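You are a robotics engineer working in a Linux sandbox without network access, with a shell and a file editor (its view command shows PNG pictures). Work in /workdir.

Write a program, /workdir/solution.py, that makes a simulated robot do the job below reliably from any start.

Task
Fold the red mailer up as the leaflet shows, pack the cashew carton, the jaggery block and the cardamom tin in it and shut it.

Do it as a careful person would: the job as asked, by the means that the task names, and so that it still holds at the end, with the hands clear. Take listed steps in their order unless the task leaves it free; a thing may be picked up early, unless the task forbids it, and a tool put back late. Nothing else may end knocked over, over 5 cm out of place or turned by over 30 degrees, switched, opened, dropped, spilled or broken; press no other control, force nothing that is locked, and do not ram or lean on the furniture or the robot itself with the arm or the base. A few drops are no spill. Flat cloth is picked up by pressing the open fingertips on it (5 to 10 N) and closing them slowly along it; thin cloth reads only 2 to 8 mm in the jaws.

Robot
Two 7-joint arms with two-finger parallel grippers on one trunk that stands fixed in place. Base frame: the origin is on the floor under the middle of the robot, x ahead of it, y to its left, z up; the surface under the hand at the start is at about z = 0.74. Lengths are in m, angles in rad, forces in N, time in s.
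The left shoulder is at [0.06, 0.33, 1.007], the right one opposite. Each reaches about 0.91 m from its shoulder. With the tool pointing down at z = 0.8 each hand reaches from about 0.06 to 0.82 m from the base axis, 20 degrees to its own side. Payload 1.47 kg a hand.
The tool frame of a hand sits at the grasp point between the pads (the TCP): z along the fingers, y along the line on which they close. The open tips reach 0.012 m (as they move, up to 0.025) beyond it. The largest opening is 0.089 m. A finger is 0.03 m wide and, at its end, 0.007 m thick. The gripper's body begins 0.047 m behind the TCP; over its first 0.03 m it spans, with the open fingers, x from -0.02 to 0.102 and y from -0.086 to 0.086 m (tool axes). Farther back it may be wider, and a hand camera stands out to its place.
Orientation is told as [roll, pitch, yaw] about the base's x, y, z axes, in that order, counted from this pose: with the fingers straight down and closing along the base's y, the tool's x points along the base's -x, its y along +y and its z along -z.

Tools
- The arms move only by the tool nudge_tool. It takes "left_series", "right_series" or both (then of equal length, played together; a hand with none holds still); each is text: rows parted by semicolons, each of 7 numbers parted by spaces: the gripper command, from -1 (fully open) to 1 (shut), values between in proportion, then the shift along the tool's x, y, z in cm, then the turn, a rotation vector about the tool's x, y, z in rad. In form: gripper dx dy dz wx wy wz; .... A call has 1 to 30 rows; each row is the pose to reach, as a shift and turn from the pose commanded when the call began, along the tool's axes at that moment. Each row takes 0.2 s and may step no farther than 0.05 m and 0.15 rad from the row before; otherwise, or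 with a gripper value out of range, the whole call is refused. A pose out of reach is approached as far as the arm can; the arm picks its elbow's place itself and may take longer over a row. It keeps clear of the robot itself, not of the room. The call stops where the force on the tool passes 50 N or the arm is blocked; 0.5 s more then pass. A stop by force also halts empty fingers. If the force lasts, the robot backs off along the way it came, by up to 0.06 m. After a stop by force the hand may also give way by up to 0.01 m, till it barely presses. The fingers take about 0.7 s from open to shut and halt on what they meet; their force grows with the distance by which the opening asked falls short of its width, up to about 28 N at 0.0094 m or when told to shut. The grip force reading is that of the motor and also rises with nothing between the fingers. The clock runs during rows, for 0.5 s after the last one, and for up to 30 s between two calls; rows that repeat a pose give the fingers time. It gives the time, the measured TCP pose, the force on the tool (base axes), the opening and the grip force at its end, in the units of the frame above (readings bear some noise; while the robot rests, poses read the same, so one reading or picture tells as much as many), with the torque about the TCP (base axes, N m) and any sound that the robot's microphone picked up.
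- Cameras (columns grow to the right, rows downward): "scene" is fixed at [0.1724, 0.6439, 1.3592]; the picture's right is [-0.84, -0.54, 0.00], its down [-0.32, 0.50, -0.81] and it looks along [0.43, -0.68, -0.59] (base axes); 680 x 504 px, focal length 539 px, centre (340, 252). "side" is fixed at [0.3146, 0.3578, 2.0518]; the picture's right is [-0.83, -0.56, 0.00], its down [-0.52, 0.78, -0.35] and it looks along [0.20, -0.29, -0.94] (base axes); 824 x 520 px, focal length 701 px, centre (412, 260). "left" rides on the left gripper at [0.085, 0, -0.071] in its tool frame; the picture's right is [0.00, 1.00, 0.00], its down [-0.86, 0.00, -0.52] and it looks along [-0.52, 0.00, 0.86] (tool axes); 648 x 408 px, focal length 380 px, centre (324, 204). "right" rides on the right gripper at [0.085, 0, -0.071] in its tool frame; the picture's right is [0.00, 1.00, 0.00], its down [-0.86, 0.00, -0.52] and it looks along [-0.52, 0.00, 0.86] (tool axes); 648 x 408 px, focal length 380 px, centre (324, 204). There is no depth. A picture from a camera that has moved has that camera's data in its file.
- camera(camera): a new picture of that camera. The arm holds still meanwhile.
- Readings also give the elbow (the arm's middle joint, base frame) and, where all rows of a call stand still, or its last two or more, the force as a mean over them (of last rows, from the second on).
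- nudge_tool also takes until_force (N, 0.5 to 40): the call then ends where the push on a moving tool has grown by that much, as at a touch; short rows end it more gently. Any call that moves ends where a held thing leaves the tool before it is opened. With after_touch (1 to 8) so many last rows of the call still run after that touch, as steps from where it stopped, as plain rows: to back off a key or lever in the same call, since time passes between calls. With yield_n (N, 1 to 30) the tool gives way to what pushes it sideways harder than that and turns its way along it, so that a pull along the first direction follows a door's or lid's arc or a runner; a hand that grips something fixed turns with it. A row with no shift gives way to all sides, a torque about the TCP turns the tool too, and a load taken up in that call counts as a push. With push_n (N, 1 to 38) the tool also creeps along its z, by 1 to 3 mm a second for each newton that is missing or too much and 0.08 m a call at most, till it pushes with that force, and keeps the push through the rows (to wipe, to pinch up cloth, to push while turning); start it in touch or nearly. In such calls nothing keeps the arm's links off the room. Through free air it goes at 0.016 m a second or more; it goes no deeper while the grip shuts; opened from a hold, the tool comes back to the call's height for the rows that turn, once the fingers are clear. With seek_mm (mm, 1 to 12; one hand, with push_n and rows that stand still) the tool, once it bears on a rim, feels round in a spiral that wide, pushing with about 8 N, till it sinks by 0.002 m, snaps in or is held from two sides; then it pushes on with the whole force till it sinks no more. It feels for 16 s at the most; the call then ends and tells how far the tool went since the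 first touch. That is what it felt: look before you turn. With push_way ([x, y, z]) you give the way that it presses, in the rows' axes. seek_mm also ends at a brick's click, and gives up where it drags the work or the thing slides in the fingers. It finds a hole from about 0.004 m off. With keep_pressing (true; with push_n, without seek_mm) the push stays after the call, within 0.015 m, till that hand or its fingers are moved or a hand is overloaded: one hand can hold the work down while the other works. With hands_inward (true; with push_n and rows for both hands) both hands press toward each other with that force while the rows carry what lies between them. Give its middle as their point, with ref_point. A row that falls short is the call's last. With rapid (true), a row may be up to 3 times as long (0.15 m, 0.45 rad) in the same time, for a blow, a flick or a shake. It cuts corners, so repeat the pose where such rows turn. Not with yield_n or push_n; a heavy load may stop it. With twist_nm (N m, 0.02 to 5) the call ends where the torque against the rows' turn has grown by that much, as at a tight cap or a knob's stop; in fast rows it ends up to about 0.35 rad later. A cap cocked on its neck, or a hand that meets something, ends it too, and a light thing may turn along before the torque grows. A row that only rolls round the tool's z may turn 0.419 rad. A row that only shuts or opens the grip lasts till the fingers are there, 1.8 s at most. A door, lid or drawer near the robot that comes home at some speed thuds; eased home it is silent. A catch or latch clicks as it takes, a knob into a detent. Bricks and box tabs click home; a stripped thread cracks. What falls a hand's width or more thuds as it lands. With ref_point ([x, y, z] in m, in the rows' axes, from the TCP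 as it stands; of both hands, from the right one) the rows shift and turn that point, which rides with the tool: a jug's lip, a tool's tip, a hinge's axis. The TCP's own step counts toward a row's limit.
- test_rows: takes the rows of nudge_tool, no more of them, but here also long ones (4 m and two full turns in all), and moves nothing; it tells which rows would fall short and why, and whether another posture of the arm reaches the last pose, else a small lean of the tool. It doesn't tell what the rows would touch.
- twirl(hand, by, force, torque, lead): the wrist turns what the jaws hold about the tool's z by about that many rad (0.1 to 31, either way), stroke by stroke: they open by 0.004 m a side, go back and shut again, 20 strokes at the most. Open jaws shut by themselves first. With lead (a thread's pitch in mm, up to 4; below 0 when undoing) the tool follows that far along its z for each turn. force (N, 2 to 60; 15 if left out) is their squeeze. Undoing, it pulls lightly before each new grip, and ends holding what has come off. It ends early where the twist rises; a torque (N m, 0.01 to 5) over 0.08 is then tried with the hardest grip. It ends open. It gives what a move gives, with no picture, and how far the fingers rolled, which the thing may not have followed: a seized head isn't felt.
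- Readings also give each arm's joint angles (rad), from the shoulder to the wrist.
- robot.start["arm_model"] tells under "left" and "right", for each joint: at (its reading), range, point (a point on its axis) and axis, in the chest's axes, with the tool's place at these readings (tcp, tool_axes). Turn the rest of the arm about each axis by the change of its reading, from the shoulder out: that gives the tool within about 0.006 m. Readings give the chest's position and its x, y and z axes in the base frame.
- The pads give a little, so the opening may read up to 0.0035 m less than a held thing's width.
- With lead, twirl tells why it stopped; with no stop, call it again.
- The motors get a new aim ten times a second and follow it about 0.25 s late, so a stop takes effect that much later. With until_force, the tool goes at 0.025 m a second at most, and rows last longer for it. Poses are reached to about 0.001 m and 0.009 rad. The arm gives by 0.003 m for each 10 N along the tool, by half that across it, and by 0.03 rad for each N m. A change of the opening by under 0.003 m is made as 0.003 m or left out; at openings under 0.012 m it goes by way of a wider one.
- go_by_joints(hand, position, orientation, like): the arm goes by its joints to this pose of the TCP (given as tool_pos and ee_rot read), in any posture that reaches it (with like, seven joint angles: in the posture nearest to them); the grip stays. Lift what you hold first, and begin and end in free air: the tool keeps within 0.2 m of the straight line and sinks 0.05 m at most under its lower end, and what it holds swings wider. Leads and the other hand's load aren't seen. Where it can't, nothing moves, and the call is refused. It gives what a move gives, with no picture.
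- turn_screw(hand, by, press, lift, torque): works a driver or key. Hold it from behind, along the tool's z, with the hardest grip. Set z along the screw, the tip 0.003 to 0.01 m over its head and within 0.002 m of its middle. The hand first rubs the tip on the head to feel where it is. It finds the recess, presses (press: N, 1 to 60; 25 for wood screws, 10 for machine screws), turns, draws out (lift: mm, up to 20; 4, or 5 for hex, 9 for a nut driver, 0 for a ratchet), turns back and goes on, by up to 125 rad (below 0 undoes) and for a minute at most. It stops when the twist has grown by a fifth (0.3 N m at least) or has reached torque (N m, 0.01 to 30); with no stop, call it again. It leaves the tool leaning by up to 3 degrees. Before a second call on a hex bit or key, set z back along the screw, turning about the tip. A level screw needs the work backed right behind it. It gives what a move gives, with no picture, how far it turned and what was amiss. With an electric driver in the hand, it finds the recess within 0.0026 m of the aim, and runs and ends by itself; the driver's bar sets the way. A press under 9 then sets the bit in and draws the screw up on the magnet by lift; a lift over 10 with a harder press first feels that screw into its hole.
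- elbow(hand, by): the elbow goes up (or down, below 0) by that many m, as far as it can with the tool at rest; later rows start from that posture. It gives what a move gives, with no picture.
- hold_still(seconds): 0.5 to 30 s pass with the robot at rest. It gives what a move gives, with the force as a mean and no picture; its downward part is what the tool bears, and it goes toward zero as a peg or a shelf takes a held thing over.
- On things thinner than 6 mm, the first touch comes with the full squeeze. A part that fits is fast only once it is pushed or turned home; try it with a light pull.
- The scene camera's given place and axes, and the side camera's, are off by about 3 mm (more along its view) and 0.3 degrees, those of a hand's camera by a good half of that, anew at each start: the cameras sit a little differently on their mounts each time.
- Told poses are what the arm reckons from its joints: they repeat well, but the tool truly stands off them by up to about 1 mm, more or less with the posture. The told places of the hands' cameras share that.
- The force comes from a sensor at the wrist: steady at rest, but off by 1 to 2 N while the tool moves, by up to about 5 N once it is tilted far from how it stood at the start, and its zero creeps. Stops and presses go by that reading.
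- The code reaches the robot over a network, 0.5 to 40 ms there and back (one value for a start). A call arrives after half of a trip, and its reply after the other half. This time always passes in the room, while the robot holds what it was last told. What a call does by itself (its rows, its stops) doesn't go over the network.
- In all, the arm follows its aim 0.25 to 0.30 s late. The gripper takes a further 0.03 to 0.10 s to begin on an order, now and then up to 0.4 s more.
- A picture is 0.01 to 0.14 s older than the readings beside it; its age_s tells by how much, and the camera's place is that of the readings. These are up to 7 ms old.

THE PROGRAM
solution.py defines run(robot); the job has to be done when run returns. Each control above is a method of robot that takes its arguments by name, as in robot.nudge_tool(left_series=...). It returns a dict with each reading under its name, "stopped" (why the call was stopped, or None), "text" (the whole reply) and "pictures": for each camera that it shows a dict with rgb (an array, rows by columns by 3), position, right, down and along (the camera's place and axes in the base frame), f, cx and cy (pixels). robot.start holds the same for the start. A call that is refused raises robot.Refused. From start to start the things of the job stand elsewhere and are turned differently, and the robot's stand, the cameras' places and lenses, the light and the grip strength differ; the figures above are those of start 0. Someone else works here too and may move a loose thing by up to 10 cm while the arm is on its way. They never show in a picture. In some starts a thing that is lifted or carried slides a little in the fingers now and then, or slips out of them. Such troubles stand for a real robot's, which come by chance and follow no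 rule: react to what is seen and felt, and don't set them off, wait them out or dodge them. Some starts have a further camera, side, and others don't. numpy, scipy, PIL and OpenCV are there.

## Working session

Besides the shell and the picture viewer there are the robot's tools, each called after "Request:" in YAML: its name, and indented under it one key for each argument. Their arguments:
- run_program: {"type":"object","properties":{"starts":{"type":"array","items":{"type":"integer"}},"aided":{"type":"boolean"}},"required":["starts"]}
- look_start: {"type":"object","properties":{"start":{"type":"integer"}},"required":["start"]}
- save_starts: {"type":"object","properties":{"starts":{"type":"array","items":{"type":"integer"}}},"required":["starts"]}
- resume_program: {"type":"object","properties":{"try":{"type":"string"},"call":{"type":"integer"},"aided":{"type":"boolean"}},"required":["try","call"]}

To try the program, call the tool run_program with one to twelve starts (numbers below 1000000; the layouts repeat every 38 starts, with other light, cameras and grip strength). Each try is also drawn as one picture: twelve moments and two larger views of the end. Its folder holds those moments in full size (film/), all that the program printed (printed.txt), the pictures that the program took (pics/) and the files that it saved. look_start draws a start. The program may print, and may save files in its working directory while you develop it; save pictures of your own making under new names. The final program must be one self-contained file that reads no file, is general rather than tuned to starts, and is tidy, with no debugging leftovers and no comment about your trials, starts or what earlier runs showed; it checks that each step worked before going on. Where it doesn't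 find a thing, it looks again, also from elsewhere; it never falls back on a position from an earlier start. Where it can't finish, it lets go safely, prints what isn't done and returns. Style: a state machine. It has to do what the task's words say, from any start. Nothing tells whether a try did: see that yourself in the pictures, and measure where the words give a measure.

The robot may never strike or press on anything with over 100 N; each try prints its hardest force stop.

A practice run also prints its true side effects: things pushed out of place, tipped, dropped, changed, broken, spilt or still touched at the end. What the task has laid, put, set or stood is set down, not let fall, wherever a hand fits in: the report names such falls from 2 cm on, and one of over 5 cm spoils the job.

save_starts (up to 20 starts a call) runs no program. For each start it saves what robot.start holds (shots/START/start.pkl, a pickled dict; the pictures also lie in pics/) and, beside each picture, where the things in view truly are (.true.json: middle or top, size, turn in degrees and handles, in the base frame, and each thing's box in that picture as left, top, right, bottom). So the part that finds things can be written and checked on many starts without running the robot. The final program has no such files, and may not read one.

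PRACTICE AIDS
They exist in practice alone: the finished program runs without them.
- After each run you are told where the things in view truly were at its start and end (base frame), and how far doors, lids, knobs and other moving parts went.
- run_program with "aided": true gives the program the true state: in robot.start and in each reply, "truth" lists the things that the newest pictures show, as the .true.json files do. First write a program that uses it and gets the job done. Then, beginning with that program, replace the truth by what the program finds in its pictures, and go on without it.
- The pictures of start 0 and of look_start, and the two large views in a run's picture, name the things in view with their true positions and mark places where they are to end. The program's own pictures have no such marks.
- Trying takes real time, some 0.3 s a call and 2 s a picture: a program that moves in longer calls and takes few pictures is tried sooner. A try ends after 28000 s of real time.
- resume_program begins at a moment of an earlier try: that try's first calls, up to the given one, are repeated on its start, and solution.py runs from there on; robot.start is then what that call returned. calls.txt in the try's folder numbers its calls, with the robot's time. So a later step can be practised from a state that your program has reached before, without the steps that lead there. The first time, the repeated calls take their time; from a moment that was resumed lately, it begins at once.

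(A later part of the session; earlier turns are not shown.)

```bash
cd /workdir && sed -n 1,420p src/d_job.py
```

```text
# ---------------------------------------------------------------- folding moves

class Flap:
    """A panel as one hand folds it: by its far edge, `radius` from the crease at `hinge`.

    `way` is where the flat panel extends; `face` is how far ahead of and above the middle
    of the fingertips they meet the card.
    """

    def __init__(self, hand, hinge, way, radius, face, roll, out=0.0):
        self.hand, self.hinge, self.way, self.radius = hand, vec(*hinge, 0), vec(*way, 0), radius
        self.face, self.roll, self.out = face, roll, out

    def at(self, along, z):
        p = self.hand.leaned(pose(*(self.hinge + self.way * (along + self.face[0])), self.roll, self.out))
        return p + pose(z=max(z, dip(p) + 2))

    def behind(self, angle):
        """The pose that pushes the panel to this angle."""
        depth, slack = np.interp(angle, [20, 90], [22, 11]), np.interp(angle, [20, 45], [3, 0])
        radius = self.radius - (depth if angle > 90 else 0)
        height = CARD / 2 + radius * sin(angle) - (depth if angle <= 90 else CARD / 2 * cos(angle))
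        return self.at(radius * cos(angle) + CARD / 2 * sin(angle) + slack, height - self.face[1])

    def arc(self, start, end, pace):
        """Poses that follow the edge from where the hand is, `pace` apart."""
        first = self.hand.aim()
        return [first + pose(*self.radius * (self.way * (cos(a) - cos(start)) + UP * (sin(a) - sin(start))))
                for a in steps(start, end, np.degrees(pace / self.radius))]

    def pry(self, force, angle):
        """Push against the edge of the flat panel, and lift it to this angle by friction."""
        hand = self.hand
        for attempt in range(4):
            hand.move(self.at(self.radius + 14, 45), self.at(self.radius + 8, 15))
            hand.move(self.at(self.radius + 8, 0) + pose(z=3), step=10)
            check(hand.touch(11, 2), 'no table beside the edge')
            hand.shift(*-4 * self.way + UP * min(0.3, hand.give(-force * self.way)[2] - 0.5), step=5)
            hand.push(-force * self.way, *[hand.aim()] * 5)
            miss = (hand.here() - self.at(self.radius, 0))[:3] @ self.way
            check(abs(miss) < 9 and hand.force() @ self.way > force / 2, 'the edge is not where it was seen')
            hand.push(-force * self.way, *self.arc(np.degrees(min(attempt, 1) * 5 / self.radius), angle, 3))
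            if hand.force() @ self.way > 1.6:
                return
            self.leave(angle)
        raise Failed('the edge keeps slipping off the fingers')

    def leave(self, angle):
        self.hand.shift(*self.way * (20 + self.radius * (1 - cos(angle))))
        self.hand.settle()

    def crease(self, start, end, seconds):
        """Bend the panel well past upright and hold it there, so that it springs back less."""
        self.hand.move(*map(self.behind, [start, *steps(start, end, 6)]))
        self.hand.wait(seconds)
        self.hand.move(*map(self.behind, steps(end, 55, 9)))


def behind_ear(end, angle):
    """The pose that pushes the front (end -1) or back (end 1) ear to this angle."""
    along, height, wall = 38, 24, 80
    return pose(SIDE + along * cos(angle) + CARD / 2 * sin(angle) + 12.7,
                end * (HALF_DEPTH + height * cos(wall) - along * sin(angle) * sin(wall) + 9 * cos(angle)),
                height * sin(wall) + along * sin(angle) * cos(wall) - 6.6,
                270, 32, -np.interp(angle, [10, 60], [0, 18]) * (end > 0))


def astride_wall(angle):
    """One finger backs the outer wall; the other rolls the inner wall over to this angle from flat."""
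    along = np.interp(angle, [100, 180, 220, 245], [28, 42, 50, 62])
    top = 45 + angle / 2
    inner = STRIP + 6.8 * cos(top) + along * cos(angle) + CARD / 2 * sin(angle)
    inner += np.interp(angle, [170, 190], [PAD_THICKNESS, 0])
    outer = np.interp(angle, [100, 180, 195, 215, 240], [160, 125, 118, 100, 98])
    z = WALL + CARD / 2 + 6.8 * sin(top) + along * sin(angle) - CARD / 2 * cos(angle)
    return pose((inner + outer) / 2, -8, z, away=-5, gap=outer - inner)


def holding_wing(fold, tilt, gap=0.0):
    return pose(LID_SIDE + 42 * cos(fold), *on_lid(tilt, 72, 42 * sin(fold)),
                90 + fold, 15 * cos(fold), -15 * sin(fold) - tilt, gap)


def holding_tuck(tilt, fold, gap=0.0):
    return pose(52, *on_tuck(tilt, fold, 44), 270 - tilt - fold, 90, 0, gap)


def astride_tuck(tilt, fold, along, lean):
    """One fingertip is on the tuck flap, that far along it, and the other one on the lid."""
    tip = vec(*on_tuck(tilt, fold, along, CARD / 2))
    across, normal = vec(cos(lean), sin(lean)), vec(cos(tilt), sin(tilt))
    gap = np.clip((on_lid(tilt, 0, -CARD / 2) - tip) @ normal / (across @ normal), 30 if fold > 90 else 55, 85)
    return pose(5, *tip + across * gap / 2 + (0, 2.6), 90, 10, -lean, gap)


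def finished(side):
    """The folds of a finished side wall."""
    return {f'{side} {name}': 90 for name in ('wall', 'top', 'inner', 'front ear', 'back ear')}


def station(roll, gap=0.0):
    """Beside the mailer, where a hand can turn freely."""
    return pose(225, -40, 150, roll, gap=gap)


SIDE_VIEW = pose(125, -15, 150, 270, 25)
FRONT_VIEW = pose(100, -70, 200, 0, 0, -8)
WALL_GRIP = pose(SIDE, -8, 36, away=-5)
FLAT_PLAN = np.vstack([along_outline(panel.outline, 20) for panel in PANELS.values()])


# ---------------------------------------------------------------- the job

class Job:
    """The state machine: each state does one step, checks it and names the next state."""

    TRIES = 3
    UNDONE = {'pack': 'the goods are not all packed and the mailer is not shut',
              'fold_lid': 'the mailer is not shut', 'shut_lid': 'the mailer is not shut'}

    def __init__(self, robot):
        self.robot, self.mailer = robot, Mailer()
        self.eyes = Eyes(robot, self.mailer)
        readings = dict(robot.start)
        self.hands = self.left, self.right = [Hand(robot, name, self.mailer, readings) for name in ('left', 'right')]
        self.goods, self.board, self.packed = {}, None, []
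        self.failures = Counter()

    def run(self, state='survey'):
        troubled = False
        while state != 'done':
            try:
                if troubled and state != 'survey':
                    self.take_stock()
                state, troubled = getattr(self, state)(), False
            except (Failed, self.robot.Refused) as trouble:
                print(f'{state}: {trouble}')
                self.failures[state] += 1
                troubled = True
                self.let_go()
                if self.failures[state] >= self.TRIES:
                    print('Not done:', self.UNDONE.get(state, 'the mailer is not folded, packed or shut'))
                    return
        print('The mailer is folded, packed and shut.')

    def let_go(self):
        """Take both hands off the work and put them beside it."""
        for hand in self.hands[::-1]:
            try:
                if hand.pressing:
                    hand.let_up()
                hand.settle()
                hand.release(45)
                p = hand.aim()
                hand.move(pose(*p[:2], max(p[2], 150), *p[3:]), step=20)
                hand.move(station(np.clip(p[3], 45, 225)))
                hand.untwist()
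            except (Failed, self.robot.Refused) as trouble:
                print(f'letting go: {trouble}')

    def take_stock(self):
        """After a trouble, look at the mailer from both sides and from afar."""
        drive({hand: [station(270), hand.leaned(SIDE_VIEW + pose(50, -10, 50))] for hand in self.hands})
        self.look('left right scene side')
        drive({hand: [station(270), station(180)] for hand in self.hands})

    def look(self, cameras, folds=None):
        """Measure the mailer anew, expecting these folds. Returns how far it had moved."""
        before = self.mailer.place
        self.eyes.find_mailer(cameras.split(), folds or {})
        return norm((self.mailer.place - before) * (1, 1, 2))

    def clear_path(self, plan, room, depth, yaw, most_right):
        """A way for the mailer's plan to a place that leaves `room` free of the goods board."""
        def clearance(points, place):
            return -max(cv2.pointPolygonTest(self.board, tuple(p), True) for p in placed(points, place))

        start = self.mailer.place
        least = min(12, clearance(plan, start) - 2)
        for x in np.arange(most_right, -400, -10):
            goal = vec(x, depth, yaw)
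            for bulge in (0, 30, 60, 90) if clearance(room, goal) > 12 else ():
                path = [start + (goal - start) * t - vec(bulge * sin(180 * t), 0, 0) for t in steps(0, 1, 0.1)]
                if all(clearance(plan, place) > least for place in path):
                    return path
        raise Failed('no room for the mailer beside the goods')

    def survey(self):
        for hand in self.hands:
            hand.rearrange(hand.on_bench(*vec(200, 390, 290) + self.failures['survey'] * vec(-40, 50, 20), gap=hand.gap))
        self.eyes.find_blank()
        self.goods, self.board = self.eyes.find_goods()
        return 'raise_front'

    def raise_front(self):
        x, y, yaw = self.mailer.place
        faces_right = yaw > 0.6 * np.degrees(np.arctan2(-x, y))
        folder, holder = self.hands[::-1] if faces_right else self.hands
        edge = Flap(folder, (-27, -HALF_DEPTH), (0, -1), WALL, (15, 0), 180)
        spot = pose(60, 22, 10, 180, 28)
        for _ in range(3):
            drive({holder: [holder.leaned(spot) + pose(50, 30, 90)], folder: [edge.at(WALL + 14, 130)]})
            if self.look('left right scene') < 15:
                break
        holder.move(holder.leaned(spot) + pose(z=25))
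        holder.hold_down(holder.leaned(spot), 35)
        check(self.look(folder.name + ' scene') < 15, 'the mailer has moved')
        if self.mailer.folds['front'] < 16:
            edge.pry(10.5, 50)
            edge.leave(50)
        wall = Flap(folder, (55, -HALF_DEPTH), (0, -1), WALL, (15, 0), 180)
        folder.move(wall.at(WALL + 8, 45), wall.at(WALL + 8, 4), step=20)
        wall.crease(20, 140, 8 + 8 * self.failures['raise_front'])
        folder.move(pose(55, -90, 110, 180), pose(70, -10, 210, 180))
        holder.let_up()
        holder.move(pose(170, 60, 170, 180, 10))
        self.look('left right', {'front': 78})
        check(self.mailer.folds['front'] > 62, 'the front wall does not stay up')
        return 'square_up'

    def square_up(self):
        """Slide the mailer by its front wall to where both hands can work on it."""
        hand, place = self.left, self.mailer.place
        depth = max(np.clip(place[1], 480, 510), placed(FLAT_PLAN, place)[:, 1].min() + 55)
        room = np.vstack([FLAT_PLAN, [(275, -20), (275, 0), (275, 20)]])
        path = self.clear_path(FLAT_PLAN, room, depth, 0, -110)
        grip = pose(25, -HALF_DEPTH, 35, 90)
        drive({hand: [grip + pose(0, -9, 60, gap=60)], self.right: [self.right.on_bench(190, 470, 200, 90)]})
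        hand.move(grip + pose(0, -9, gap=60), step=20)
        hand.pinch(grip)
        check(1.5 < hand.opening() < 6, 'the front wall is not between the fingers')
        hand.carry(path)
        hand.release(75)
        return 'raise_back'

    def raise_back(self):
        left, right = self.hands
        edge = Flap(left, (108, HALF_DEPTH), (0, 1), 167, (PAD_THICKNESS, 0), 290)
        spot = right.leaned(pose(20, 10, 10, 90, 22, gap=30), (1, 0))
        drive({left: [pose(170, 60, 190, 270, 15)], right: [spot + pose(60, 0, 110)]})
        left.untwist()
        self.look('left right scene')
        if self.mailer.folds['back'] + self.mailer.folds['lid'] / 2 < 20:
            right.move(spot + pose(z=25))
            right.hold_down(spot, 28)
            left.move(edge.at(185, 120))
            edge.pry(8.5, 42)
            left.move(*[p + pose(roll=-12, out=8) * min(1, i / 4) for i, p in enumerate(edge.arc(40, 80, 10))])
            left.move(*edge.arc(80, 20, 25))
            left.settle()
            right.let_up()
        else:
            left.move(pose(200, 250, 190, 278, 8), edge.at(185, 60))
        right.move(pose(152, -5, 45, 90, 40), pose(152, -8, 30, 180, 45))
        right.settle()
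        right.hold_down(pose(150, -15, 0, 180, 45), 20)
        Flap(left, (106, HALF_DEPTH), (0, 1), 169, (11.5, 8), 278, 8).crease(20, 145, 8 + 8 * self.failures['raise_back'])
        right.let_up()
        drive({right: [pose(160, -10, 110, 180, 45), pose(120, -3, 110, 90, 22)],
               left: [pose(200, 160, 140, 270), pose(200, 0, 150, 270, 25), SIDE_VIEW]})
        self.look('left scene', {'back': 73, 'lid': 8})
        check(self.mailer.folds['back'] > 60, 'the back wall does not stay up')
        return 'fold_left_ears'

    def hold_base(self, hand, roll, force):
        spot = hand.leaned(pose(25, -3, 10, roll, 22, gap=30), (1, 0))
        hand.move(spot + pose(z=85), spot + pose(z=25), step=30)
        hand.settle()
        hand.hold_down(spot, force)

    def fold_ears(self, hand):
        """Bend both ears of this side in until they stay there; the other hand holds the base."""
        ears = {f'{hand.name} back ear': 1, f'{hand.name} front ear': -1}
        for seconds in (4, 10):
            for end in [end for name, end in ears.items() if self.mailer.folds[name] < 72]:
                start = behind_ear(end, 0)
                hand.move(pose(200, 0, 110, 270, 32), start + pose(55, 25 * end, 60), start + pose(10, 22 * end),
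                          *[behind_ear(end, angle) for angle in np.linspace(0, 158, 12)])
                hand.wait(seconds)
                hand.move(*[behind_ear(end, angle) for angle in (125, 92, 60)], behind_ear(end, 60) + pose(50, 0, 70))
            hand.move(SIDE_VIEW)
            self.look('left right', dict.fromkeys(ears, 86))
            if all(self.mailer.folds[name] >= 72 for name in ears):
                return
        raise Failed('an ear does not stay in')

    def fold_left_ears(self):
        self.hold_base(self.right, 90, 18)
        self.fold_ears(self.left)
        self.right.let_up()
        self.right.move(pose(25, -3, 100, 90, 22), station(90), station(270))
        return 'fold_right_ears'

    def fold_right_ears(self):
        self.hold_base(self.left, 270, 28)
        self.fold_ears(self.right)
        return 'raise_right_wall'

    def raise_strip(self, hand):
        """Pry the inner wall off the table, pinch it and haul the outer wall up by it."""
        def hauling(angle, gap=0.0):
            return pose(94 + 74 * cos(angle), -8, 30 + 71 * sin(angle), away=-angle / 18, gap=gap)

        folds = self.mailer.folds
        wall, top, inner = (f'{hand.name} {name}' for name in ('wall', 'top', 'inner'))
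        if folds[wall] > 25:
            return
        if folds[top] + folds[inner] < 35:
            edge = Flap(hand, (163, 0), (1, 0), 72, (15, 0), 90)
            hand.move(station(hand.aim()[3]), station(90))
            edge.pry(9.5, 45)
            hand.move(pose(200, 0, 50, 90), pose(168, 0, 50, 90), step=12)
            hand.move(pose(240, 0, 50, 90), pose(240, 0, 85, 90))
        hand.move(pose(183, -8, 85, gap=70))
        hand.settle()
        hand.move(pose(183, -8, 30, gap=70), hauling(0, 20), hauling(0), hauling(0), step=25)
        check(1.5 < hand.opening() < 8, 'the inner wall is not between the fingers')
        hand.move(*map(hauling, steps(0, 82, 8)))
        hand.move(hauling(82, 40), hauling(55, 60), hauling(55, 60) + pose(z=55), pose(190, -60, 170))

    def roll_wall(self, hand, halfway=lambda: None):
        """Roll the inner wall over the ears and squeeze it until its tabs click into their slots."""
        hand.move(pose(250, -8, 140, 15, 0, -5, 65), pose(250, -8, 55, 15, 0, -5, 65), pose(170, -8, 80, 5, 0, -5, 65),
                  *map(astride_wall, np.linspace(100, 200, 11)))
        halfway()
        hand.clicks = 0
        hand.move(*map(astride_wall, steps(200, 245, 4.5)))
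        for gap, z in ((30, 10), (21, 12), (9, 14), (0, 14)):
            hand.move(*[pose(95.3 - max(gap + 2, 10.5) / 2, -8, z, away=-5, gap=gap)] * 2, step=2)
        if hand.clicks < 2:
            hand.move(pose(86, -8, 14, away=-5, gap=24), pose(86, 14, 22, away=-20, gap=24),
                      *[pose(90.5, 14, 20, away=-20, gap=8)] * 2)
            for force in range(8, 57, 8):
                lead = hand.give(vec(1, 0, -force)) * vec(0.7, 0.6, 1)
                hand.move(pose(91.5, 14, 15, away=-20, gap=8) + pose(*lead), step=2)
                if hand.clicks >= 2 or hand.force()[2] > 36:
                    break
            hand.move(pose(SIDE, 14, 18, away=-20, gap=13))
        p = opened(hand.aim(), 36)
        if hand.clicks < 2:
            p += pose(-15, gap=35)
        hand.move(p, p, pose(p[0], -8, 100, away=-5, gap=p[6]), step=25)
        check(hand.clicks >= 2, f'the tabs of the {hand.name} wall did not click home')

    def raise_right_wall(self):
        if not self.left.pressing:
            self.hold_base(self.left, 270, 28)
        self.raise_strip(self.right)
        self.left.let_up()
        self.left.move(pose(20, -3, 110, 270, 22), pose(0, -10, 170, 270, 10))
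        self.look('left right', {'right wall': 37, 'right top': 20, 'right inner': 10})
        check(self.mailer.folds['right wall'] > 25, 'the right wall did not come up')
        return 'close_right_wall'

    def close_right_wall(self):
        """The left hand draws the ears down, which stands both end walls up, while the right one rolls."""
        hand = self.left

        def draw(gap, depth, force):
            hand.move(opened(hand.aim(), gap) - pose(z=depth), step=1)
            hand.push(-force * UP, *[hand.aim()] * 4)

        hand.move(pose(-SIDE, 0, 150, 270, gap=72), pose(-SIDE, 0, 95, 270, gap=72))
        hand.settle()
        hand.move(pose(-SIDE, 0, 78, 270, gap=72), step=10)
        check(hand.touch(15, 3), 'the fingers did not meet the ears')
        draw(72, 0, 9)
        draw(48, 4, 7)
        self.roll_wall(self.right, lambda: draw(26, 6, 9))
        self.right.move(FRONT_VIEW + pose(60))
        hand.let_up()
        hand.move(pose(-60, 0, 130, 270), SIDE_VIEW)
        return 'slide_over'

    def hold_right_wall(self):
        hand = self.right
        grip = hand.leaned(WALL_GRIP, (0, -1))
        hand.move(opened(grip, 40) + pose(z=64))
        hand.settle()
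        hand.pinch(grip)
        check(7 < hand.opening() < 13, 'the right wall is not between the fingers')

    def slide_over(self):
        """Use the room that the right side has left, and go on holding the mailer by that wall."""
        self.look('left right', {'front': 87, 'back': 87, **finished('right')})
        check(self.mailer.folds['right wall'] > 82, 'the right wall has sprung open')
        plan = along_outline([(-235, -60), (95, -60), (95, 60), (-235, 60)], 20)
        room = along_outline([(0, -60), (215, -60), (215, 125), (0, 125)], 20)
        path = self.clear_path(plan, room, self.mailer.place[1], 4, -80)
        self.left.move(station(270), pose(260, -40, 150, 180))
        self.hold_right_wall()
        self.right.carry(path)
        return 'raise_left_wall'

    def raise_left_wall(self):
        if not self.right.pinching:
            self.hold_right_wall()
        self.left.untwist()
        self.raise_strip(self.left)
        self.look('left right', {'left wall': 37, 'left top': 20, 'left inner': 10})
        check(self.mailer.folds['left wall'] > 25, 'the left wall did not come up')
        self.roll_wall(self.left)
        self.right.release()
        drive({hand: [FRONT_VIEW] for hand in self.hands})
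        self.look('left right', {'front': 89, 'back': 89, **finished('left')})
        check(self.mailer.folds['left wall'] > 82, 'the left wall has sprung open')
        return 'pack'

    def grasp_for(self, name):
        """How to take one of the goods, and whether it can go into the mailer in that grip."""
        hand, good = self.right, GOODS[name]
        *centre, yaw = self.goods[name]
        tip = hand.local(vec(*centre))
        rolls = (self.mailer.yaw - yaw + 90) % good.symmetry + np.arange(-180, 270, good.symmetry)
        rolls = rolls[(rolls > -8) & (rolls < 262)]

        def leaning(roll, lean):
            return pose(*tip, roll, -lean * sin(roll), -lean * cos(roll), FULL_GAP)
```

```bash
cd /workdir && sed -n 420,550p src/d_job.py; cat dev/aid.py dev/mk.py dev/fake.py dev/ik2.py
```

```text
            return pose(*tip, roll, -lean * sin(roll), -lean * cos(roll), FULL_GAP)

        if hand.reaches(leaning(rolls[0], good.lean)):
            return leaning(rolls[0], good.lean), True
        choices = [leaning(roll, sign * lean) for lean in range(0, 46, 3) for roll in rolls for sign in (1, -1)]
        grasp = next(filter(hand.reaches, choices), None)
        check(grasp is not None, f'the {name} is out of reach')
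        return grasp, False

    def pick(self, name):
        hand = self.right
        for _ in range(4):
            grasp, _ = self.grasp_for(name)
            hand.move(drawn_back(grasp, 80))
            before, self.goods[name] = self.goods[name], self.eyes.find_good(name, self.goods[name])
            if norm((self.goods[name] - before)[:2]) < 15 and abs(self.grasp_for(name)[0][3] - grasp[3]) < 20:
                break
        grasp, final = self.grasp_for(name)
        hand.move(drawn_back(grasp, 40), drawn_back(grasp, 22), step=20)
        check(not hand.move(grasp, step=5, until_force=6), f'the fingers landed on the {name}')
        hand.move(*[opened(grasp, GOODS[name].size[1] - 5)] * 3)
        check(abs(hand.opening() - GOODS[name].size[1] + 0.5) < 3, f'the {name} is not between the fingers')
        hand.loaded = True
        return final

    def set_down(self, p):
        hand = self.right
        hand.move(p + pose(z=26), step=15)
        hand.move(p, step=5, until_force=4)
        hand.loaded = False
        p = opened(hand.here(), p[6] + 13) + pose(z=1)
        hand.move(p, p)
        hand.move(drawn_back(p, 100), step=20)

    def pack(self):
        hand = self.right
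        name = next((name for name in GOODS if name not in self.packed), None)
        if name is None:
            return 'fold_lid'
        good = GOODS[name]
        drive({hand: [station(min(hand.aim()[3], 90), FULL_GAP)],
               self.left: [station(self.left.aim()[3]), pose(190, -15, 170, 270, 30)]})
        hand.untwist()
        if not self.pick(name):
            start = hand.aim()
            goal = pose(*hand.local(self.free_spot(name)), *start[3:])
            hand.move(start + pose(z=35), goal + pose(z=35), step=25)
            self.set_down(goal)
            self.goods[name][:3] = self.free_spot(name)
            check(self.grasp_for(name)[1], f'the {name} lies too far away')
            self.pick(name)
        hand.move(hand.aim() + pose(z=90), pose(205, -40, 105, 0, 0, -good.lean, hand.gap), step=30)
        self.look('left scene')
        spot = pose(*good.spot, CARD + good.size[2] / 2 + 3, 0, -good.spot[0] / 4, -good.lean, hand.gap)
        above = pose(spot[0] * 0.7, min(spot[1], -10), 102, *spot[3:])
        hand.move(above, step=30)
        self.set_down(spot)
        self.packed.append(name)
        return 'pack'

    def free_spot(self, name):
        """The place on the goods board that is nearest to the right arm and clear of the other goods."""
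        ends = (self.board[[0, 2]] + self.board[[1, 3]]) / 2
        others = [place[:2] for other, place in self.goods.items() if other != name and other not in self.packed]
        spots = [spot for spot in np.linspace(*ends, 15)[2:-2] if all(norm(spot - other) > 88 for other in others)]
        check(spots, 'no free place on the goods board')
        return vec(*min(spots, key=lambda spot: norm(spot - self.right.shoulder[:2])), BOARD[2] + GOODS[name].size[2] / 2)

    def fold_lid(self):
        """Both hands fold the wings and bring the lid down until they are inside; then the tuck flap is creased."""
        left, right = self.hands

        def both(*poses, **options):
            drive(dict.fromkeys(self.hands, poses), **options)

        def off_wing(hand):
            p = holding_wing(92, 45, 20)
            hand.move(p, p, drawn_back(p, 38), drawn_back(p, 38) + pose(65, 0, 20), pose(160, -45, 160, 180, 0, -5))

        drive({hand: [station(90, 60)] for hand in self.hands})
        for hand in self.hands:
            hand.untwist()
        both(holding_wing(0, 0, 60) + pose(50, -12, 30))
        both(holding_wing(0, 0, 60) + pose(0, -12), *[holding_wing(0, 0)] * 3, step=20)
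        check(all(1.5 < hand.opening() < 6 for hand in self.hands), 'a wing is not between the fingers')
        both(*[holding_wing(fold, 0) + pose(0, 60 * fold / 97) for fold in steps(0, 97, 6.5)])
        self.mailer.place = vec(*placed((0, 60), self.mailer.place), self.mailer.yaw)
        both(*[holding_wing(97, tilt) for tilt in steps(0, 45, 5)])
        check(all(norm(hand.force()) < 9 for hand in self.hands), 'a wing is caught on its wall')
        off_wing(right)
        right.move(drawn_back(holding_tuck(45, 0, 50), 70))
        right.move(holding_tuck(45, 0, 50), *[holding_tuck(45, 0)] * 3, step=25)
        check(1.5 < right.opening() < 6, 'the tuck flap is not between the fingers')
        off_wing(left)
        self.back_up_mailer()
        right.move(*[holding_tuck(*angles) for angles in [*steps((45, 0), (55, 30), 6), *steps((55, 30), (52, 98), 7)]])
        right.wait(4)
        right.move(*[holding_tuck(*angles) for angles in steps((52, 98), (38, 58), 6)])
        right.release(60)
        right.move(pose(110, -25, 205, 130, 45, 0, 55))
        return 'shut_lid'

    def back_up_mailer(self):
        """Set the left fingers behind the back wall, so that the mailer cannot slide away."""
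        stop = pose(0, HALF_DEPTH + 15.5, 45, 180, 42, 20)
        self.left.move(pose(165, 0, 140, 180), pose(150, 110, 100, 180, 30, 20), stop + pose(0, 25))
        self.left.move(stop, step=6)

    def shut_lid(self):
        hand = self.right
        stages = [(33, 30, 50, 0), (39, 70, 48, 0), (44, 95, 42, 6), (50, 112, 38, 12), (60, 117, 33, 15), (72, 110, 17, 15)]
        hand.move(astride_tuck(*stages[0]) + pose(z=10))
        hand.settle()
        hand.move(*[astride_tuck(*stage) for a, b in zip(stages, stages[1:]) for stage in np.linspace(a, b, 5)[1:]])
        p = opened(hand.aim(), hand.gap + 8) + pose(0, -2)
        hand.move(p, p + pose(z=65), pose(0, -30, 150, 90, 10))
        hand.move(pose(0, -35, 92, 90, 10), step=15)
        hand.touch(30, 16)
        hand.shift(z=80)
        drive({hand: [FRONT_VIEW], self.left: [self.left.aim() + pose(40, 30, 50), pose(170, 40, 170, 200, 20), SIDE_VIEW]})
        self.look('left right scene', {'lid': 90, 'tuck': 90, 'left wing': 89, 'right wing': 89})
        check(self.mailer.folds['lid'] > 87, 'the lid is not down')
        return 'done'


def run(robot):
    Job(robot).run()

# ======== development only
import pickle, sys
np.set_printoptions(precision=2,suppress=True,linewidth=200)
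TN={'front':'front wall','back':'back wall','lid':'lid','tuck':'tuck flap'}
SH={'front':'F','back':'B','lid':'L','tuck':'K'}
for sd in ('left','right'):
    for a,b,c in (('front ear','front ear','fe'),('back ear','back ear','be'),('wall','outer wall','O'),('top','wall top','T'),('inner','inner wall','I'),('wing','lid wing','W')):
        TN[f'{sd} {a}']=f'{sd} {b}'; SH[f'{sd} {a}']=sd[0]+c
LOG=open('log.txt','w')
class Spy:
    def __init__(s,robot):
        s.r=robot; s.start=dict(robot.start); s.Refused=robot.Refused; s.n=N0; s.T={}; s.now=robot.start.get('time_s') or 0; s.note(robot.start); s.job=None; s.said={}; s.A={}; s.P=None
        if 'left_tool_pos' not in s.start: s.start.update(s.hold_still(seconds=0.5))
    def note(s,rep):
        s.now=rep.get('time_s') or s.now
        for x in rep.get('truth') or []: s.T[x['name']]=dict(x,t=s.n)
    def __getattr__(s,k):
        f=getattr(s.r,k)
        def g(**kw):
            s.n+=1; rep=f(**kw); s.note(rep)
            if s.job is None: return rep
            fr=sys._getframe(1); where=[]
            while fr:
                if fr.f_code.co_name not in ('run','move','drive','<module>','shift','<lambda>','g') and fr.f_code.co_filename==g.__code__.co_filename: where.append(f'{fr.f_code.co_name}')
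                fr=fr.f_back
            o=f'[{s.n}] {s.now:.0f}s '+'<'.join(where[:2])+' '
            p=s.place(); s.P=s.P if p is None else p; s.A.update(s.angles())
            if k=='camera':
                pic=dict(rep['pictures'][kw['camera']]); del pic['rgb']
                pickle.dump(dict(pic=pic,cam=kw['camera'],place=s.P,folds=dict(s.A),T=dict(s.T),where=where,belief=(s.job.mailer.place,dict(s.job.mailer.folds)),look=getattr(s,'look_id',None) if 'look_id' in s.__dict__ else None),open(f'cam{s.n:04d}.pkl','wb')); o+=kw['camera']+' '
            else:
                s.job.left.readings.update(rep)
                for h in s.job.hands:
                    if h.name+'_series' in kw or kw.get('hand')==h.name:
                        g0=h.gap; h.gap=h.opening(); q=h.here(); h.gap=g0
                        o+=f"{h.name[0]}{np.round(q[:3],1)}{np.round(q[3:6]).astype(int)} F{np.round(h.force(),1)} w{h.opening():.1f} q{np.round(h.readings[h.name+'_joint angles'],1)} "
                extra=[l for l in rep['text'].split('\n') if not l.startswith(('left_','right_','left joints allow','right joints allow','time_s','chest','stops so far'))]
                o+=' '.join('TOUCH' if 'as much as was asked' in e else 'LEFTTOOL' if 'left the tool' in e else '!!'+e[:200] for e in extra)+' '
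            if p is not None:
                d=turned(z=s.job.mailer.yaw).T@(p-s.job.mailer.place); o+=f"m{np.round(d).astype(int)} "
                if s.fresh('red mailer') and s.T['red mailer']['tilt']: o+=f"tilt{s.T['red mailer']['tilt']} "
            for n,a in s.A.items():
                if abs(a-s.said.get(n,0))>=2.5: o+=f"{SH[n]}={a:.0f} "; s.said[n]=a
            LOG.write(' '.join(o.split()).replace('[ ','[').replace(' ]',']')+'\n'); LOG.flush()
            return rep
        return g
    def fresh(s,n): return n in s.T and s.T[n]['t']>=s.n
    def place(s):
        T=s.T
        L={'red mailer right outer wall':(93.3,0),'red mailer left outer wall':(-93.3,0),'red mailer front wall':(0,-59),'red mailer back wall':(0,59),'red mailer':(0,0)}
        ns=[n for n in L if s.fresh(n)]
        if len(ns)<2: return None
        A=np.array([L[n] for n in ns]); B=np.array([to_bench(T[n].get('pivot',T[n]['centre']))[:2] for n in ns])
        A0=A-A.mean(0);B0=B-B.mean(0)
        yaw=np.degrees(np.arctan2((A0[:,0]*B0[:,1]-A0[:,1]*B0[:,0]).sum(),(A0*B0).sum()))
        return vec(*(B.mean(0)-turned(z=yaw)[:2,:2]@A.mean(0)),yaw)
    def angles(s):
        A={n:s.T['red mailer '+t]['now'] for n,t in TN.items() if s.fresh('red mailer '+t)}
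        if s.P is None: return A
        def loc(n): return turned(z=s.P[2]).T@(to_bench(s.T['red mailer '+TN[n]]['pivot'])-vec(*s.P[:2],0))
        for n,kids,ax,sg,h in (('back',('lid','left back ear','right back ear'),1,1,59),('front',('left front ear','right front ear'),1,-1,59),('left wall',('left top',),0,-1,93.3),('right wall',('right top',),0,1,93.3)):
            for k in kids:
                if n not in A and k in A: q=loc(k); A[n]=np.degrees(np.arctan2(q[2]-1.4,sg*q[ax]-h))
        return A
_print=print
def print(*a):
    _print(*a); LOG.write('## '+' '.join(map(str,a))+'\n'); LOG.flush()
class TrueEyes:
    def __init__(s,robot,mailer): s.robot,s.mailer=robot,mailer
    def find_mailer(s,cameras,folds):
        s.robot.look_id=(s.robot.n,list(cameras),dict(folds))
        for c in cameras+['scene']*('scene' not in cameras):
            if c!='side' or c in s.robot.start['pictures']: s.robot.camera(camera=c)
        s.mailer.place=s.robot.P; s.mailer.folds.update(folds); s.mailer.folds.update(s.robot.angles())
    def find_blank(s): s.find_mailer(['left','right','scene']+['side']*('side' in s.robot.start['pictures']),{})
    def true(s,n): t=s.robot.T[n]; return vec(*to_bench(t['centre']),t['yaw']+90)
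    def find_goods(s):
        b=s.true('goods board' if 'goods board' in s.robot.T else 'cashew carton')
        return {n:s.true(n) for n in GOODS},placed([(-60,-145),(60,-145),(60,145),(-60,145)],b[[0,1,3]]).astype(np.float32)
    def find_good(s,n,near): s.robot.look_id=(s.robot.n,n); s.robot.camera(camera='right'); return s.true(n)
def run(robot):
    global Eyes
    if TRUE: Eyes=TrueEyes
    spy=Spy(robot); job=Job(spy); spy.job=job
    def wrap(name):
        f=getattr(job,name)
        def g():
            print(f'>> {name} [{spy.n}] {spy.now:.0f}s')
            keep={h.name:{k:v for k,v in vars(h).items() if k not in('robot','mailer','readings')} for h in job.hands}
            keep.update(state=name,mailer=vars(job.mailer),job={k:v for k,v in vars(job).items() if k not in ('robot','mailer','eyes','hands','left','right') and not callable(v)},eyes={k:v for k,v in vars(job.eyes).items() if k not in('robot','mailer') and not callable(v)},A=spy.A)
            pickle.dump(keep,open(f'state{spy.n}.pkl','wb'))
            if name==STOP: return 'done'
            return f()
        setattr(job,name,g)
    for name in re.findall(r"return '(\w+)'",SOURCE)+['survey']:
        if name!='done' and name not in vars(job): wrap(name)
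    state='survey'
    if KEPT:
        keep=pickle.loads(KEPT); state=keep['state']; vars(job.mailer).update(keep['mailer']); vars(job).update(keep['job']); vars(job.eyes).update(keep['eyes']); spy.A=keep['A']; spy.said=dict(spy.A)
        for h in job.hands: vars(h).update(keep[h.name])
    job.run(state)
    print('end',' '.join(f'{SH[n]}={a:.0f}' for n,a in spy.A.items()))
# usage: mk.py [final] [true] [stop=STATE] [from=runs/NNN/stateN.pkl]
import sys,os,re,glob
os.chdir('/workdir')
A=dict((a.split('=')+[1])[:2] for a in sys.argv[1:])
src=''.join(open(f).read() for f in sorted(glob.glob('src/*.py')))
out=src
if 'final' not in A:
    kept=open(A['from'],'rb').read() if 'from' in A else None
    n0=int(re.findall(r'state(\d+)',A['from'])[0]) if kept else 0
    out+=f"\nN0={n0}; TRUE={'true' in A}; STOP={A.get('stop')!r}; KEPT={kept!r}\nSOURCE={' '.join(re.findall('''return '[a-z_]+' '''.strip(),src))!r}\n"+open('dev/aid.py').read()
open('solution.py','w').write(out); compile(out,'s','exec'); print(len(src.splitlines()),'lines')
# a kinematic stand-in for the robot: checks row limits and code paths
import sys,pickle,numpy as np,json,glob,os
from scipy.spatial.transform import Rotation as Ro
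sys.path.insert(0,'/workdir/dev'); from summ import truth
class Fake:
    class Refused(Exception): pass
    def __init__(s,n):
        s.start=pickle.load(open(f'/workdir/shots/{n}/start.pkl','rb')); s.start['truth']=list(truth(n).values()); s.r={k:v for k,v in s.start.items() if k not in('pictures','truth')}; s.r['text']=''; s.first=True
    def camera(s,camera):
        s.k=getattr(s,'k',0)+1
        return dict(pictures={camera:s.start['pictures'][camera]},text='',truth=s.start['truth'] if s.k<5 else [])
    def hold_still(s,seconds): s.r['time_s']+=seconds; return dict(s.r)
    def go_by_joints(s,hand,position,orientation,like): s.r[hand+'_tool_pos']=position; s.r[hand+'_ee_rot']=orientation; s.r[hand+'_joint angles']=like; return dict(s.r)
    def nudge_tool(s,**kw):
        D=np.diag([-1.,1,-1])
        for h in ('left','right'):
            if h+'_series' in kw:
                rows=np.array([[float(v) for v in r.split()] for r in kw[h+'_series'].split(';')]); assert len(rows)<=30
                a=np.vstack([np.zeros(7),rows]); assert np.linalg.norm(np.diff(a[:,1:4],axis=0),axis=1).max()<=5,'step'
                R=Ro.from_rotvec(a[:,4:]); assert (R[:-1].inv()*R[1:]).magnitude().max()<=0.15,'turn'
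                A=Ro.from_euler('xyz',s.r[h+'_ee_rot']).as_matrix()@D
                s.r[h+'_tool_pos']=s.r[h+'_tool_pos']+A@rows[-1,1:4]/100; s.r[h+'_ee_rot']=Ro.from_matrix(A@R[-1].as_matrix()@D).as_euler('xyz'); s.r[h+'_gripper_width']=(1-rows[-1,0])*0.0445
        s.r['time_s']+=0.2*len(rows)+0.5; return dict(s.r)
if __name__=='__main__':
    os.makedirs('/tmp/fk',exist_ok=True); os.chdir('/tmp/fk')
    for n in map(int,sys.argv[1:]):
        G={}; exec(compile(open('/workdir/solution.py').read().replace('self.way > 1.6','self.way > -1'),'sol','exec'),G); G['check']=lambda c,m:None
        def fm(s,c,f):
            if not s.mailer.place.any(): s.robot.camera(camera='scene'); s.mailer.place=s.robot.P
            s.mailer.folds.update(f)
        G['TrueEyes'].find_mailer=fm; out=[]; G['_print']=lambda *a:out.append(' '.join(map(str,a)))
        cp=G['Job'].clear_path
        def c2(s,*a):
            p=cp(s,*a); out.append(f'{np.round(s.mailer.place)}->{np.round(p[-1])} bulge {(p[4][0]-(s.mailer.place[0]+p[-1][0])/2):.0f}'); return p
        G['Job'].clear_path=c2
        fs=G['Job'].free_spot; G['Job'].free_spot=lambda s,n:(out.append(n[:3]),fs(s,n))[1]
        G['run'](Fake(n)); print(n,*([o for o in out if not o.startswith(('>>','end','The'))] if len(sys.argv)>2 else out),sum(o.startswith('>> pack') for o in out))
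import sys; sys.path.insert(0,'/workdir/dev')
from ik import *
exec(open('/workdir/dev/old_a.py').read()+open('/workdir/dev/old_c.py').read())
class Ml: pass
def check(h,poses,places=((480,50),(500,130),(505,250)),sws=(0,25,50)):
    for p in poses:
        s=f'{h[0]} {p}'
        for x,y in places:
            m=Ml(); m.origin=vec(-y,x,0); m.yaw=0
            H=Hand.__new__(Hand); H.sign=1 if h=='right' else -1; H.mailer=m
            t,A=H.to_tool(pose(*p)); P=BENCH.T@(t+TABLE_Z*UP)/1000; R=BENCH.T@A
            s+=f'\n    y{y}:'
            for sw in sws:
                q,e=ik(h,P,R,sw,[-0.6,0.5,1.0,1.8,-0.3,1.0,0]); c=-2.5+np.radians(p[3]); q[6]=(q[6]-c+np.pi)%(2*np.pi)-np.pi+c
                s+=f' [{q[3]:.1f} {q[4]:.1f} {q[5]:.1f} {q[6]:.1f}]'+('' if e<1e-3 else f'!{e:.2f}')
        print(s)
if __name__=='__main__':
    print(am['left']['range'])
    check('left',[(65,268,20,0,45),(65,70,215,0,45),(65,-98,150,0,45),(65,268,20,180,45),(65,-98,150,180,45),(125,85,20,0,55),(55,30,20,0,55),(125,-85,20,0,55),(55,-30,20,0,55),(55,-30,20,180,55),(70,0,30,0,0,-8)])
    check('right',[(125,85,20,0,55),(55,30,20,0,55),(125,-85,20,0,55),(70,0,30,0,0,-8),(150,-30,8,270,35),(150,-30,8,0,45)])
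```

```bash
cd /workdir && cut -c1-330 runs/043_start4/log.txt | tail -22; echo; cut -c1-330 runs/043_start34/log.txt | tail -22
```

```text
[37] 58s release<let_go r[57.2 -76.3 140.1][180 0 0] F[-0.6 0. -0.3] w20.0 q[0.7 1.2 0. 0.4 -0. 1.6 0.] !!right hand out of reach, approached as far as the arm can: row 3 (row 3: the arm is stretched; short by 0.012 m and 0.0 rad) m[0 0 0]
## letting go: the right hand cannot get there
[38] 60s let_up<let_go l[59.1 20.7 14.4][180 30 -1] F[-0.6 -0. 0.1] w0.0 q[0.1 0.4 -0.1 2.2 1.2 0.5 -0.4] m[0 0 0]
[39] 61s release<let_go l[81.6 20.6 53.3][180 30 -1] F[0.1 -0.2 0.] w20.0 q[0.1 0.2 -0.2 2.3 1.1 0.5 -0.3] m[0 0 0]
[40] 63s let_go l[81.8 21. 149.7][180 30 -1] F[-0.3 0.1 -0.3] w20.0 q[0.1 0. -0.2 2.3 0.7 0.6 0.] m[0 0 0]
[41] 65s let_go l[224.2 -39.9 149.3][180 0 0] F[0. -0.4 0.1] w0.0 q[0. -0.3 -0.2 2.5 -0.1 0.9 0.6] m[0 0 0]
[42] 68s take_stock l[225.2 -39.6 149.7][195 0 0] F[-0. -0.3 0.] w0.0 q[-0. -0.3 -0.1 2.5 -0. 0.9 0.9] r[72.3 -74.3 140.6][188 0 0] F[-0.3 0.3 -0.1] w16.8 q[0.7 1.2 -0. 0.4 0. 1.6 0.1] !!right hand out of reach, approached as far as the arm can: row 2 (row 2: the arm is stretched; short by 0.014 m and 0.122 rad) m[0 0 0]
## raise_front: the right hand cannot get there
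[43] 70s release<let_go r[72.8 -76.5 152.7][188 0 0] F[-0.1 0.1 0.2] w36.9 q[0.7 1.1 -0. 0.4 0. 1.6 0.1] !!right hand out of reach, approached as far as the arm can: row 4 (row 4: the arm is stretched; short by 0.012 m and 0.0 rad) m[0 0 0]
## letting go: the right hand cannot get there
[44] 72s release<let_go l[224.9 -39.8 194.8][195 0 0] F[-0.4 -0.3 -0.2] w20.0 q[-0. -0.3 -0.1 2.4 -0. 1.1 0.9] m[0 0 0]
[45] 73s let_go l[224.9 -39.8 194.9][195 0 0] F[-0.4 -0.5 -0.1] w20.0 q[-0. -0.3 -0.1 2.4 -0. 1.1 0.9] m[0 0 0]
[46] 74s let_go l[225.5 -40. 150.6][195 0 0] F[-0. -0.1 0.1] w0.0 q[-0. -0.3 -0.1 2.5 -0. 0.9 0.9] m[0 0 0]
[47] 75s take_stock l[224.7 -39.9 150.3][210 0 0] F[0.3 -0.2 -0.4] w0.0 q[-0.1 -0.3 -0.1 2.5 -0. 0.9 1.1] r[87.1 -75.1 152.3][195 0 -1] F[0.1 0.2 0.3] w30.0 q[0.7 1.1 -0. 0.4 0. 1.6 0.2] !!right hand out of reach, approached as far as the arm can: row 2 (row 2: the arm is stretched; short by 0.015 m and 0.14 rad) m[0 0 0]
## raise_front: the right hand cannot get there
[48] 76s release<let_go r[86.1 -77.3 163.1][195 0 -1] F[-0.4 0.3 0.2] w50.0 q[0.7 1.1 -0. 0.5 0. 1.6 0.2] !!right hand out of reach, approached as far as the arm can: row 4 (row 4: the arm is stretched; short by 0.012 m and 0.0 rad) m[0 0 0]
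## letting go: the right hand cannot get there
[49] 78s release<let_go l[225.2 -40. 195.1][210 0 0] F[-0.2 -0.3 -0.5] w20.0 q[-0.1 -0.3 -0.1 2.4 -0. 1.1 1.1] m[0 0 0]
[50] 79s let_go l[225.1 -40. 195.6][210 0 0] F[0.1 -0.2 -0.3] w20.0 q[-0.1 -0.3 -0.1 2.4 -0. 1.1 1.1] m[0 0 0]
[51] 80s let_go l[224.9 -40.7 149.8][210 0 0] F[-0.1 -0.3 -0.2] w0.0 q[-0.1 -0.3 -0.1 2.5 -0. 0.9 1.1] m[0 0 0]
## Not done: the mailer is not folded, packed or shut
## end F=80 B=1 lfe=-1 lbe=0 lO=0 lT=-0 lI=-0 rfe=-1 rO=-0 rT=-0 lW=0 L=-0 rbe=-0 rI=0

[48] 78s let_go r[211. -74.7 160.2][162 0 0] F[-0.1 0.1 -0.1] w0.0 q[0.5 1.1 0.2 0.4 -0.2 1.6 -1.] !!right hand out of reach, approached as far as the arm can: row 9 (row 9: the arm is stretched; short by 0.039 m and 0.0 rad) m[7 -4 -65]
## letting go: the right hand cannot get there
[49] 80s release<let_go l[58.1 -8.8 82.5][25 0 0] F[0.2 -0.1 -0.2] w22.8 q[2.6 -1.4 -1.4 2.1 1.8 -1.7 -3.1] m[7 -4 -65] F=81
[50] 81s let_go l[58.4 -9.5 91.][25 0 0] F[0.3 -0.2 0.] w22.8 q[2.6 -1.4 -1.4 2.1 1.8 -1.7 -3.1] !!left hand out of reach, approached as far as the arm can: row 1 (row 1: joint 6, 7 at its end (1 is at the shoulder); short by 0.009 m and 0.017 rad) m[7 -4 -65]
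## letting go: the left hand cannot get there
[51] 82s take_stock l[68.6 -10.9 93.9][40 0 0] F[0.1 0.1 0.] w22.8 q[2.5 -1.3 -1.5 2.1 1.9 -1.5 -2.8] r[211.1 -73.6 158.6][171 0 0] F[0.2 0.2 -0.7] w0.0 q[0.6 1.1 0. 0.5 -0. 1.5 -0.9] !!right hand out of reach, approached as far as the arm can: row 2 (row 2: the arm is stretched; short by 0.005 m and 0.14 rad) m[7 -4 -65]
## square_up: the right hand cannot get there
[52] 83s release<let_go r[209.4 -75.2 170.][171 0 0] F[-0.1 -0.1 0.1] w20.1 q[0.6 1.1 0. 0.5 -0. 1.6 -0.9] !!right hand out of reach, approached as far as the arm can: row 3 (row 3: the arm is stretched; short by 0.012 m and 0.0 rad) m[7 -4 -65]
## letting go: the right hand cannot get there
[53] 85s release<let_go l[69.3 -11.2 139.9][40 0 0] F[0.3 -0.1 -0.1] w42.3 q[2.5 -1.1 -1.4 2.1 2. -1.5 -2.9] m[7 -4 -65]
[54] 86s let_go l[69.4 -11.1 150.9][40 0 0] F[0.2 -0.3 -0.2] w42.3 q[2.5 -1.1 -1.4 2. 2. -1.5 -2.9] m[7 -4 -65]
[55] 87s let_go l[225.3 -40.2 150.1][45 0 0] F[-0. -0.1 0.] w0.0 q[2.3 -1. -1. 2.6 2.3 -1.4 -2.5] m[7 -4 -65]
[56] 89s take_stock l[225. -40.5 150.6][61 0 0] F[0.3 -0.1 -0.1] w0.0 q[2.2 -0.9 -1. 2.6 2.3 -1.3 -2.3] r[209.4 -73.4 168.][178 -1 0] F[0.2 -0.2 0.1] w16.8 q[0.6 1.1 -0. 0.4 0. 1.6 -0.7] !!right hand out of reach, approached as far as the arm can: row 2 (row 2: the arm is stretched; short by 0.005 m and 0.14 rad) m[7 -4 -65]
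## square_up: the right hand cannot get there
[57] 90s release<let_go r[208.9 -74.7 173.9][178 -1 0] F[0.1 0.3 -0.2] w36.7 q[0.6 1.1 0. 0.4 -0. 1.6 -0.7] !!right hand out of reach, approached as far as the arm can: row 4 (row 4: the arm is stretched; short by 0.017 m and 0.0 rad) m[7 -4 -65]
## letting go: the right hand cannot get there
[58] 92s release<let_go l[225.3 -40.4 195.6][61 0 0] F[0.2 -0.1 -0.1] w20.1 q[2.2 -1. -0.9 2.5 2.4 -1.4 -2.3] m[7 -4 -65]
[59] 93s let_go l[225.3 -40.5 195.2][61 0 0] F[0.2 0. -0.1] w20.1 q[2.2 -1. -0.9 2.5 2.4 -1.4 -2.3] m[7 -4 -65]
[60] 94s let_go l[225.7 -40.3 150.2][61 0 0] F[0.3 -0.1 -0.1] w0.0 q[2.2 -1. -1. 2.6 2.3 -1.3 -2.3] m[7 -4 -65]
[61] 98s rearrange<untwist l[225.5 -39.7 149.9][61 0 0] F[0.3 0. -0.1] w0.0 q[0.6 -0.9 0. 2.9 0. 1.1 -0.3] m[7 -4 -65]
## Not done: the mailer is not folded, packed or shut
## end F=81 B=-0 L=0 lfe=-1 lbe=0 lO=0 lT=0 lI=0 lW=0 rO=0 rfe=-1 rbe=0 rT=-0 rW=0 K=0 rI=0
```

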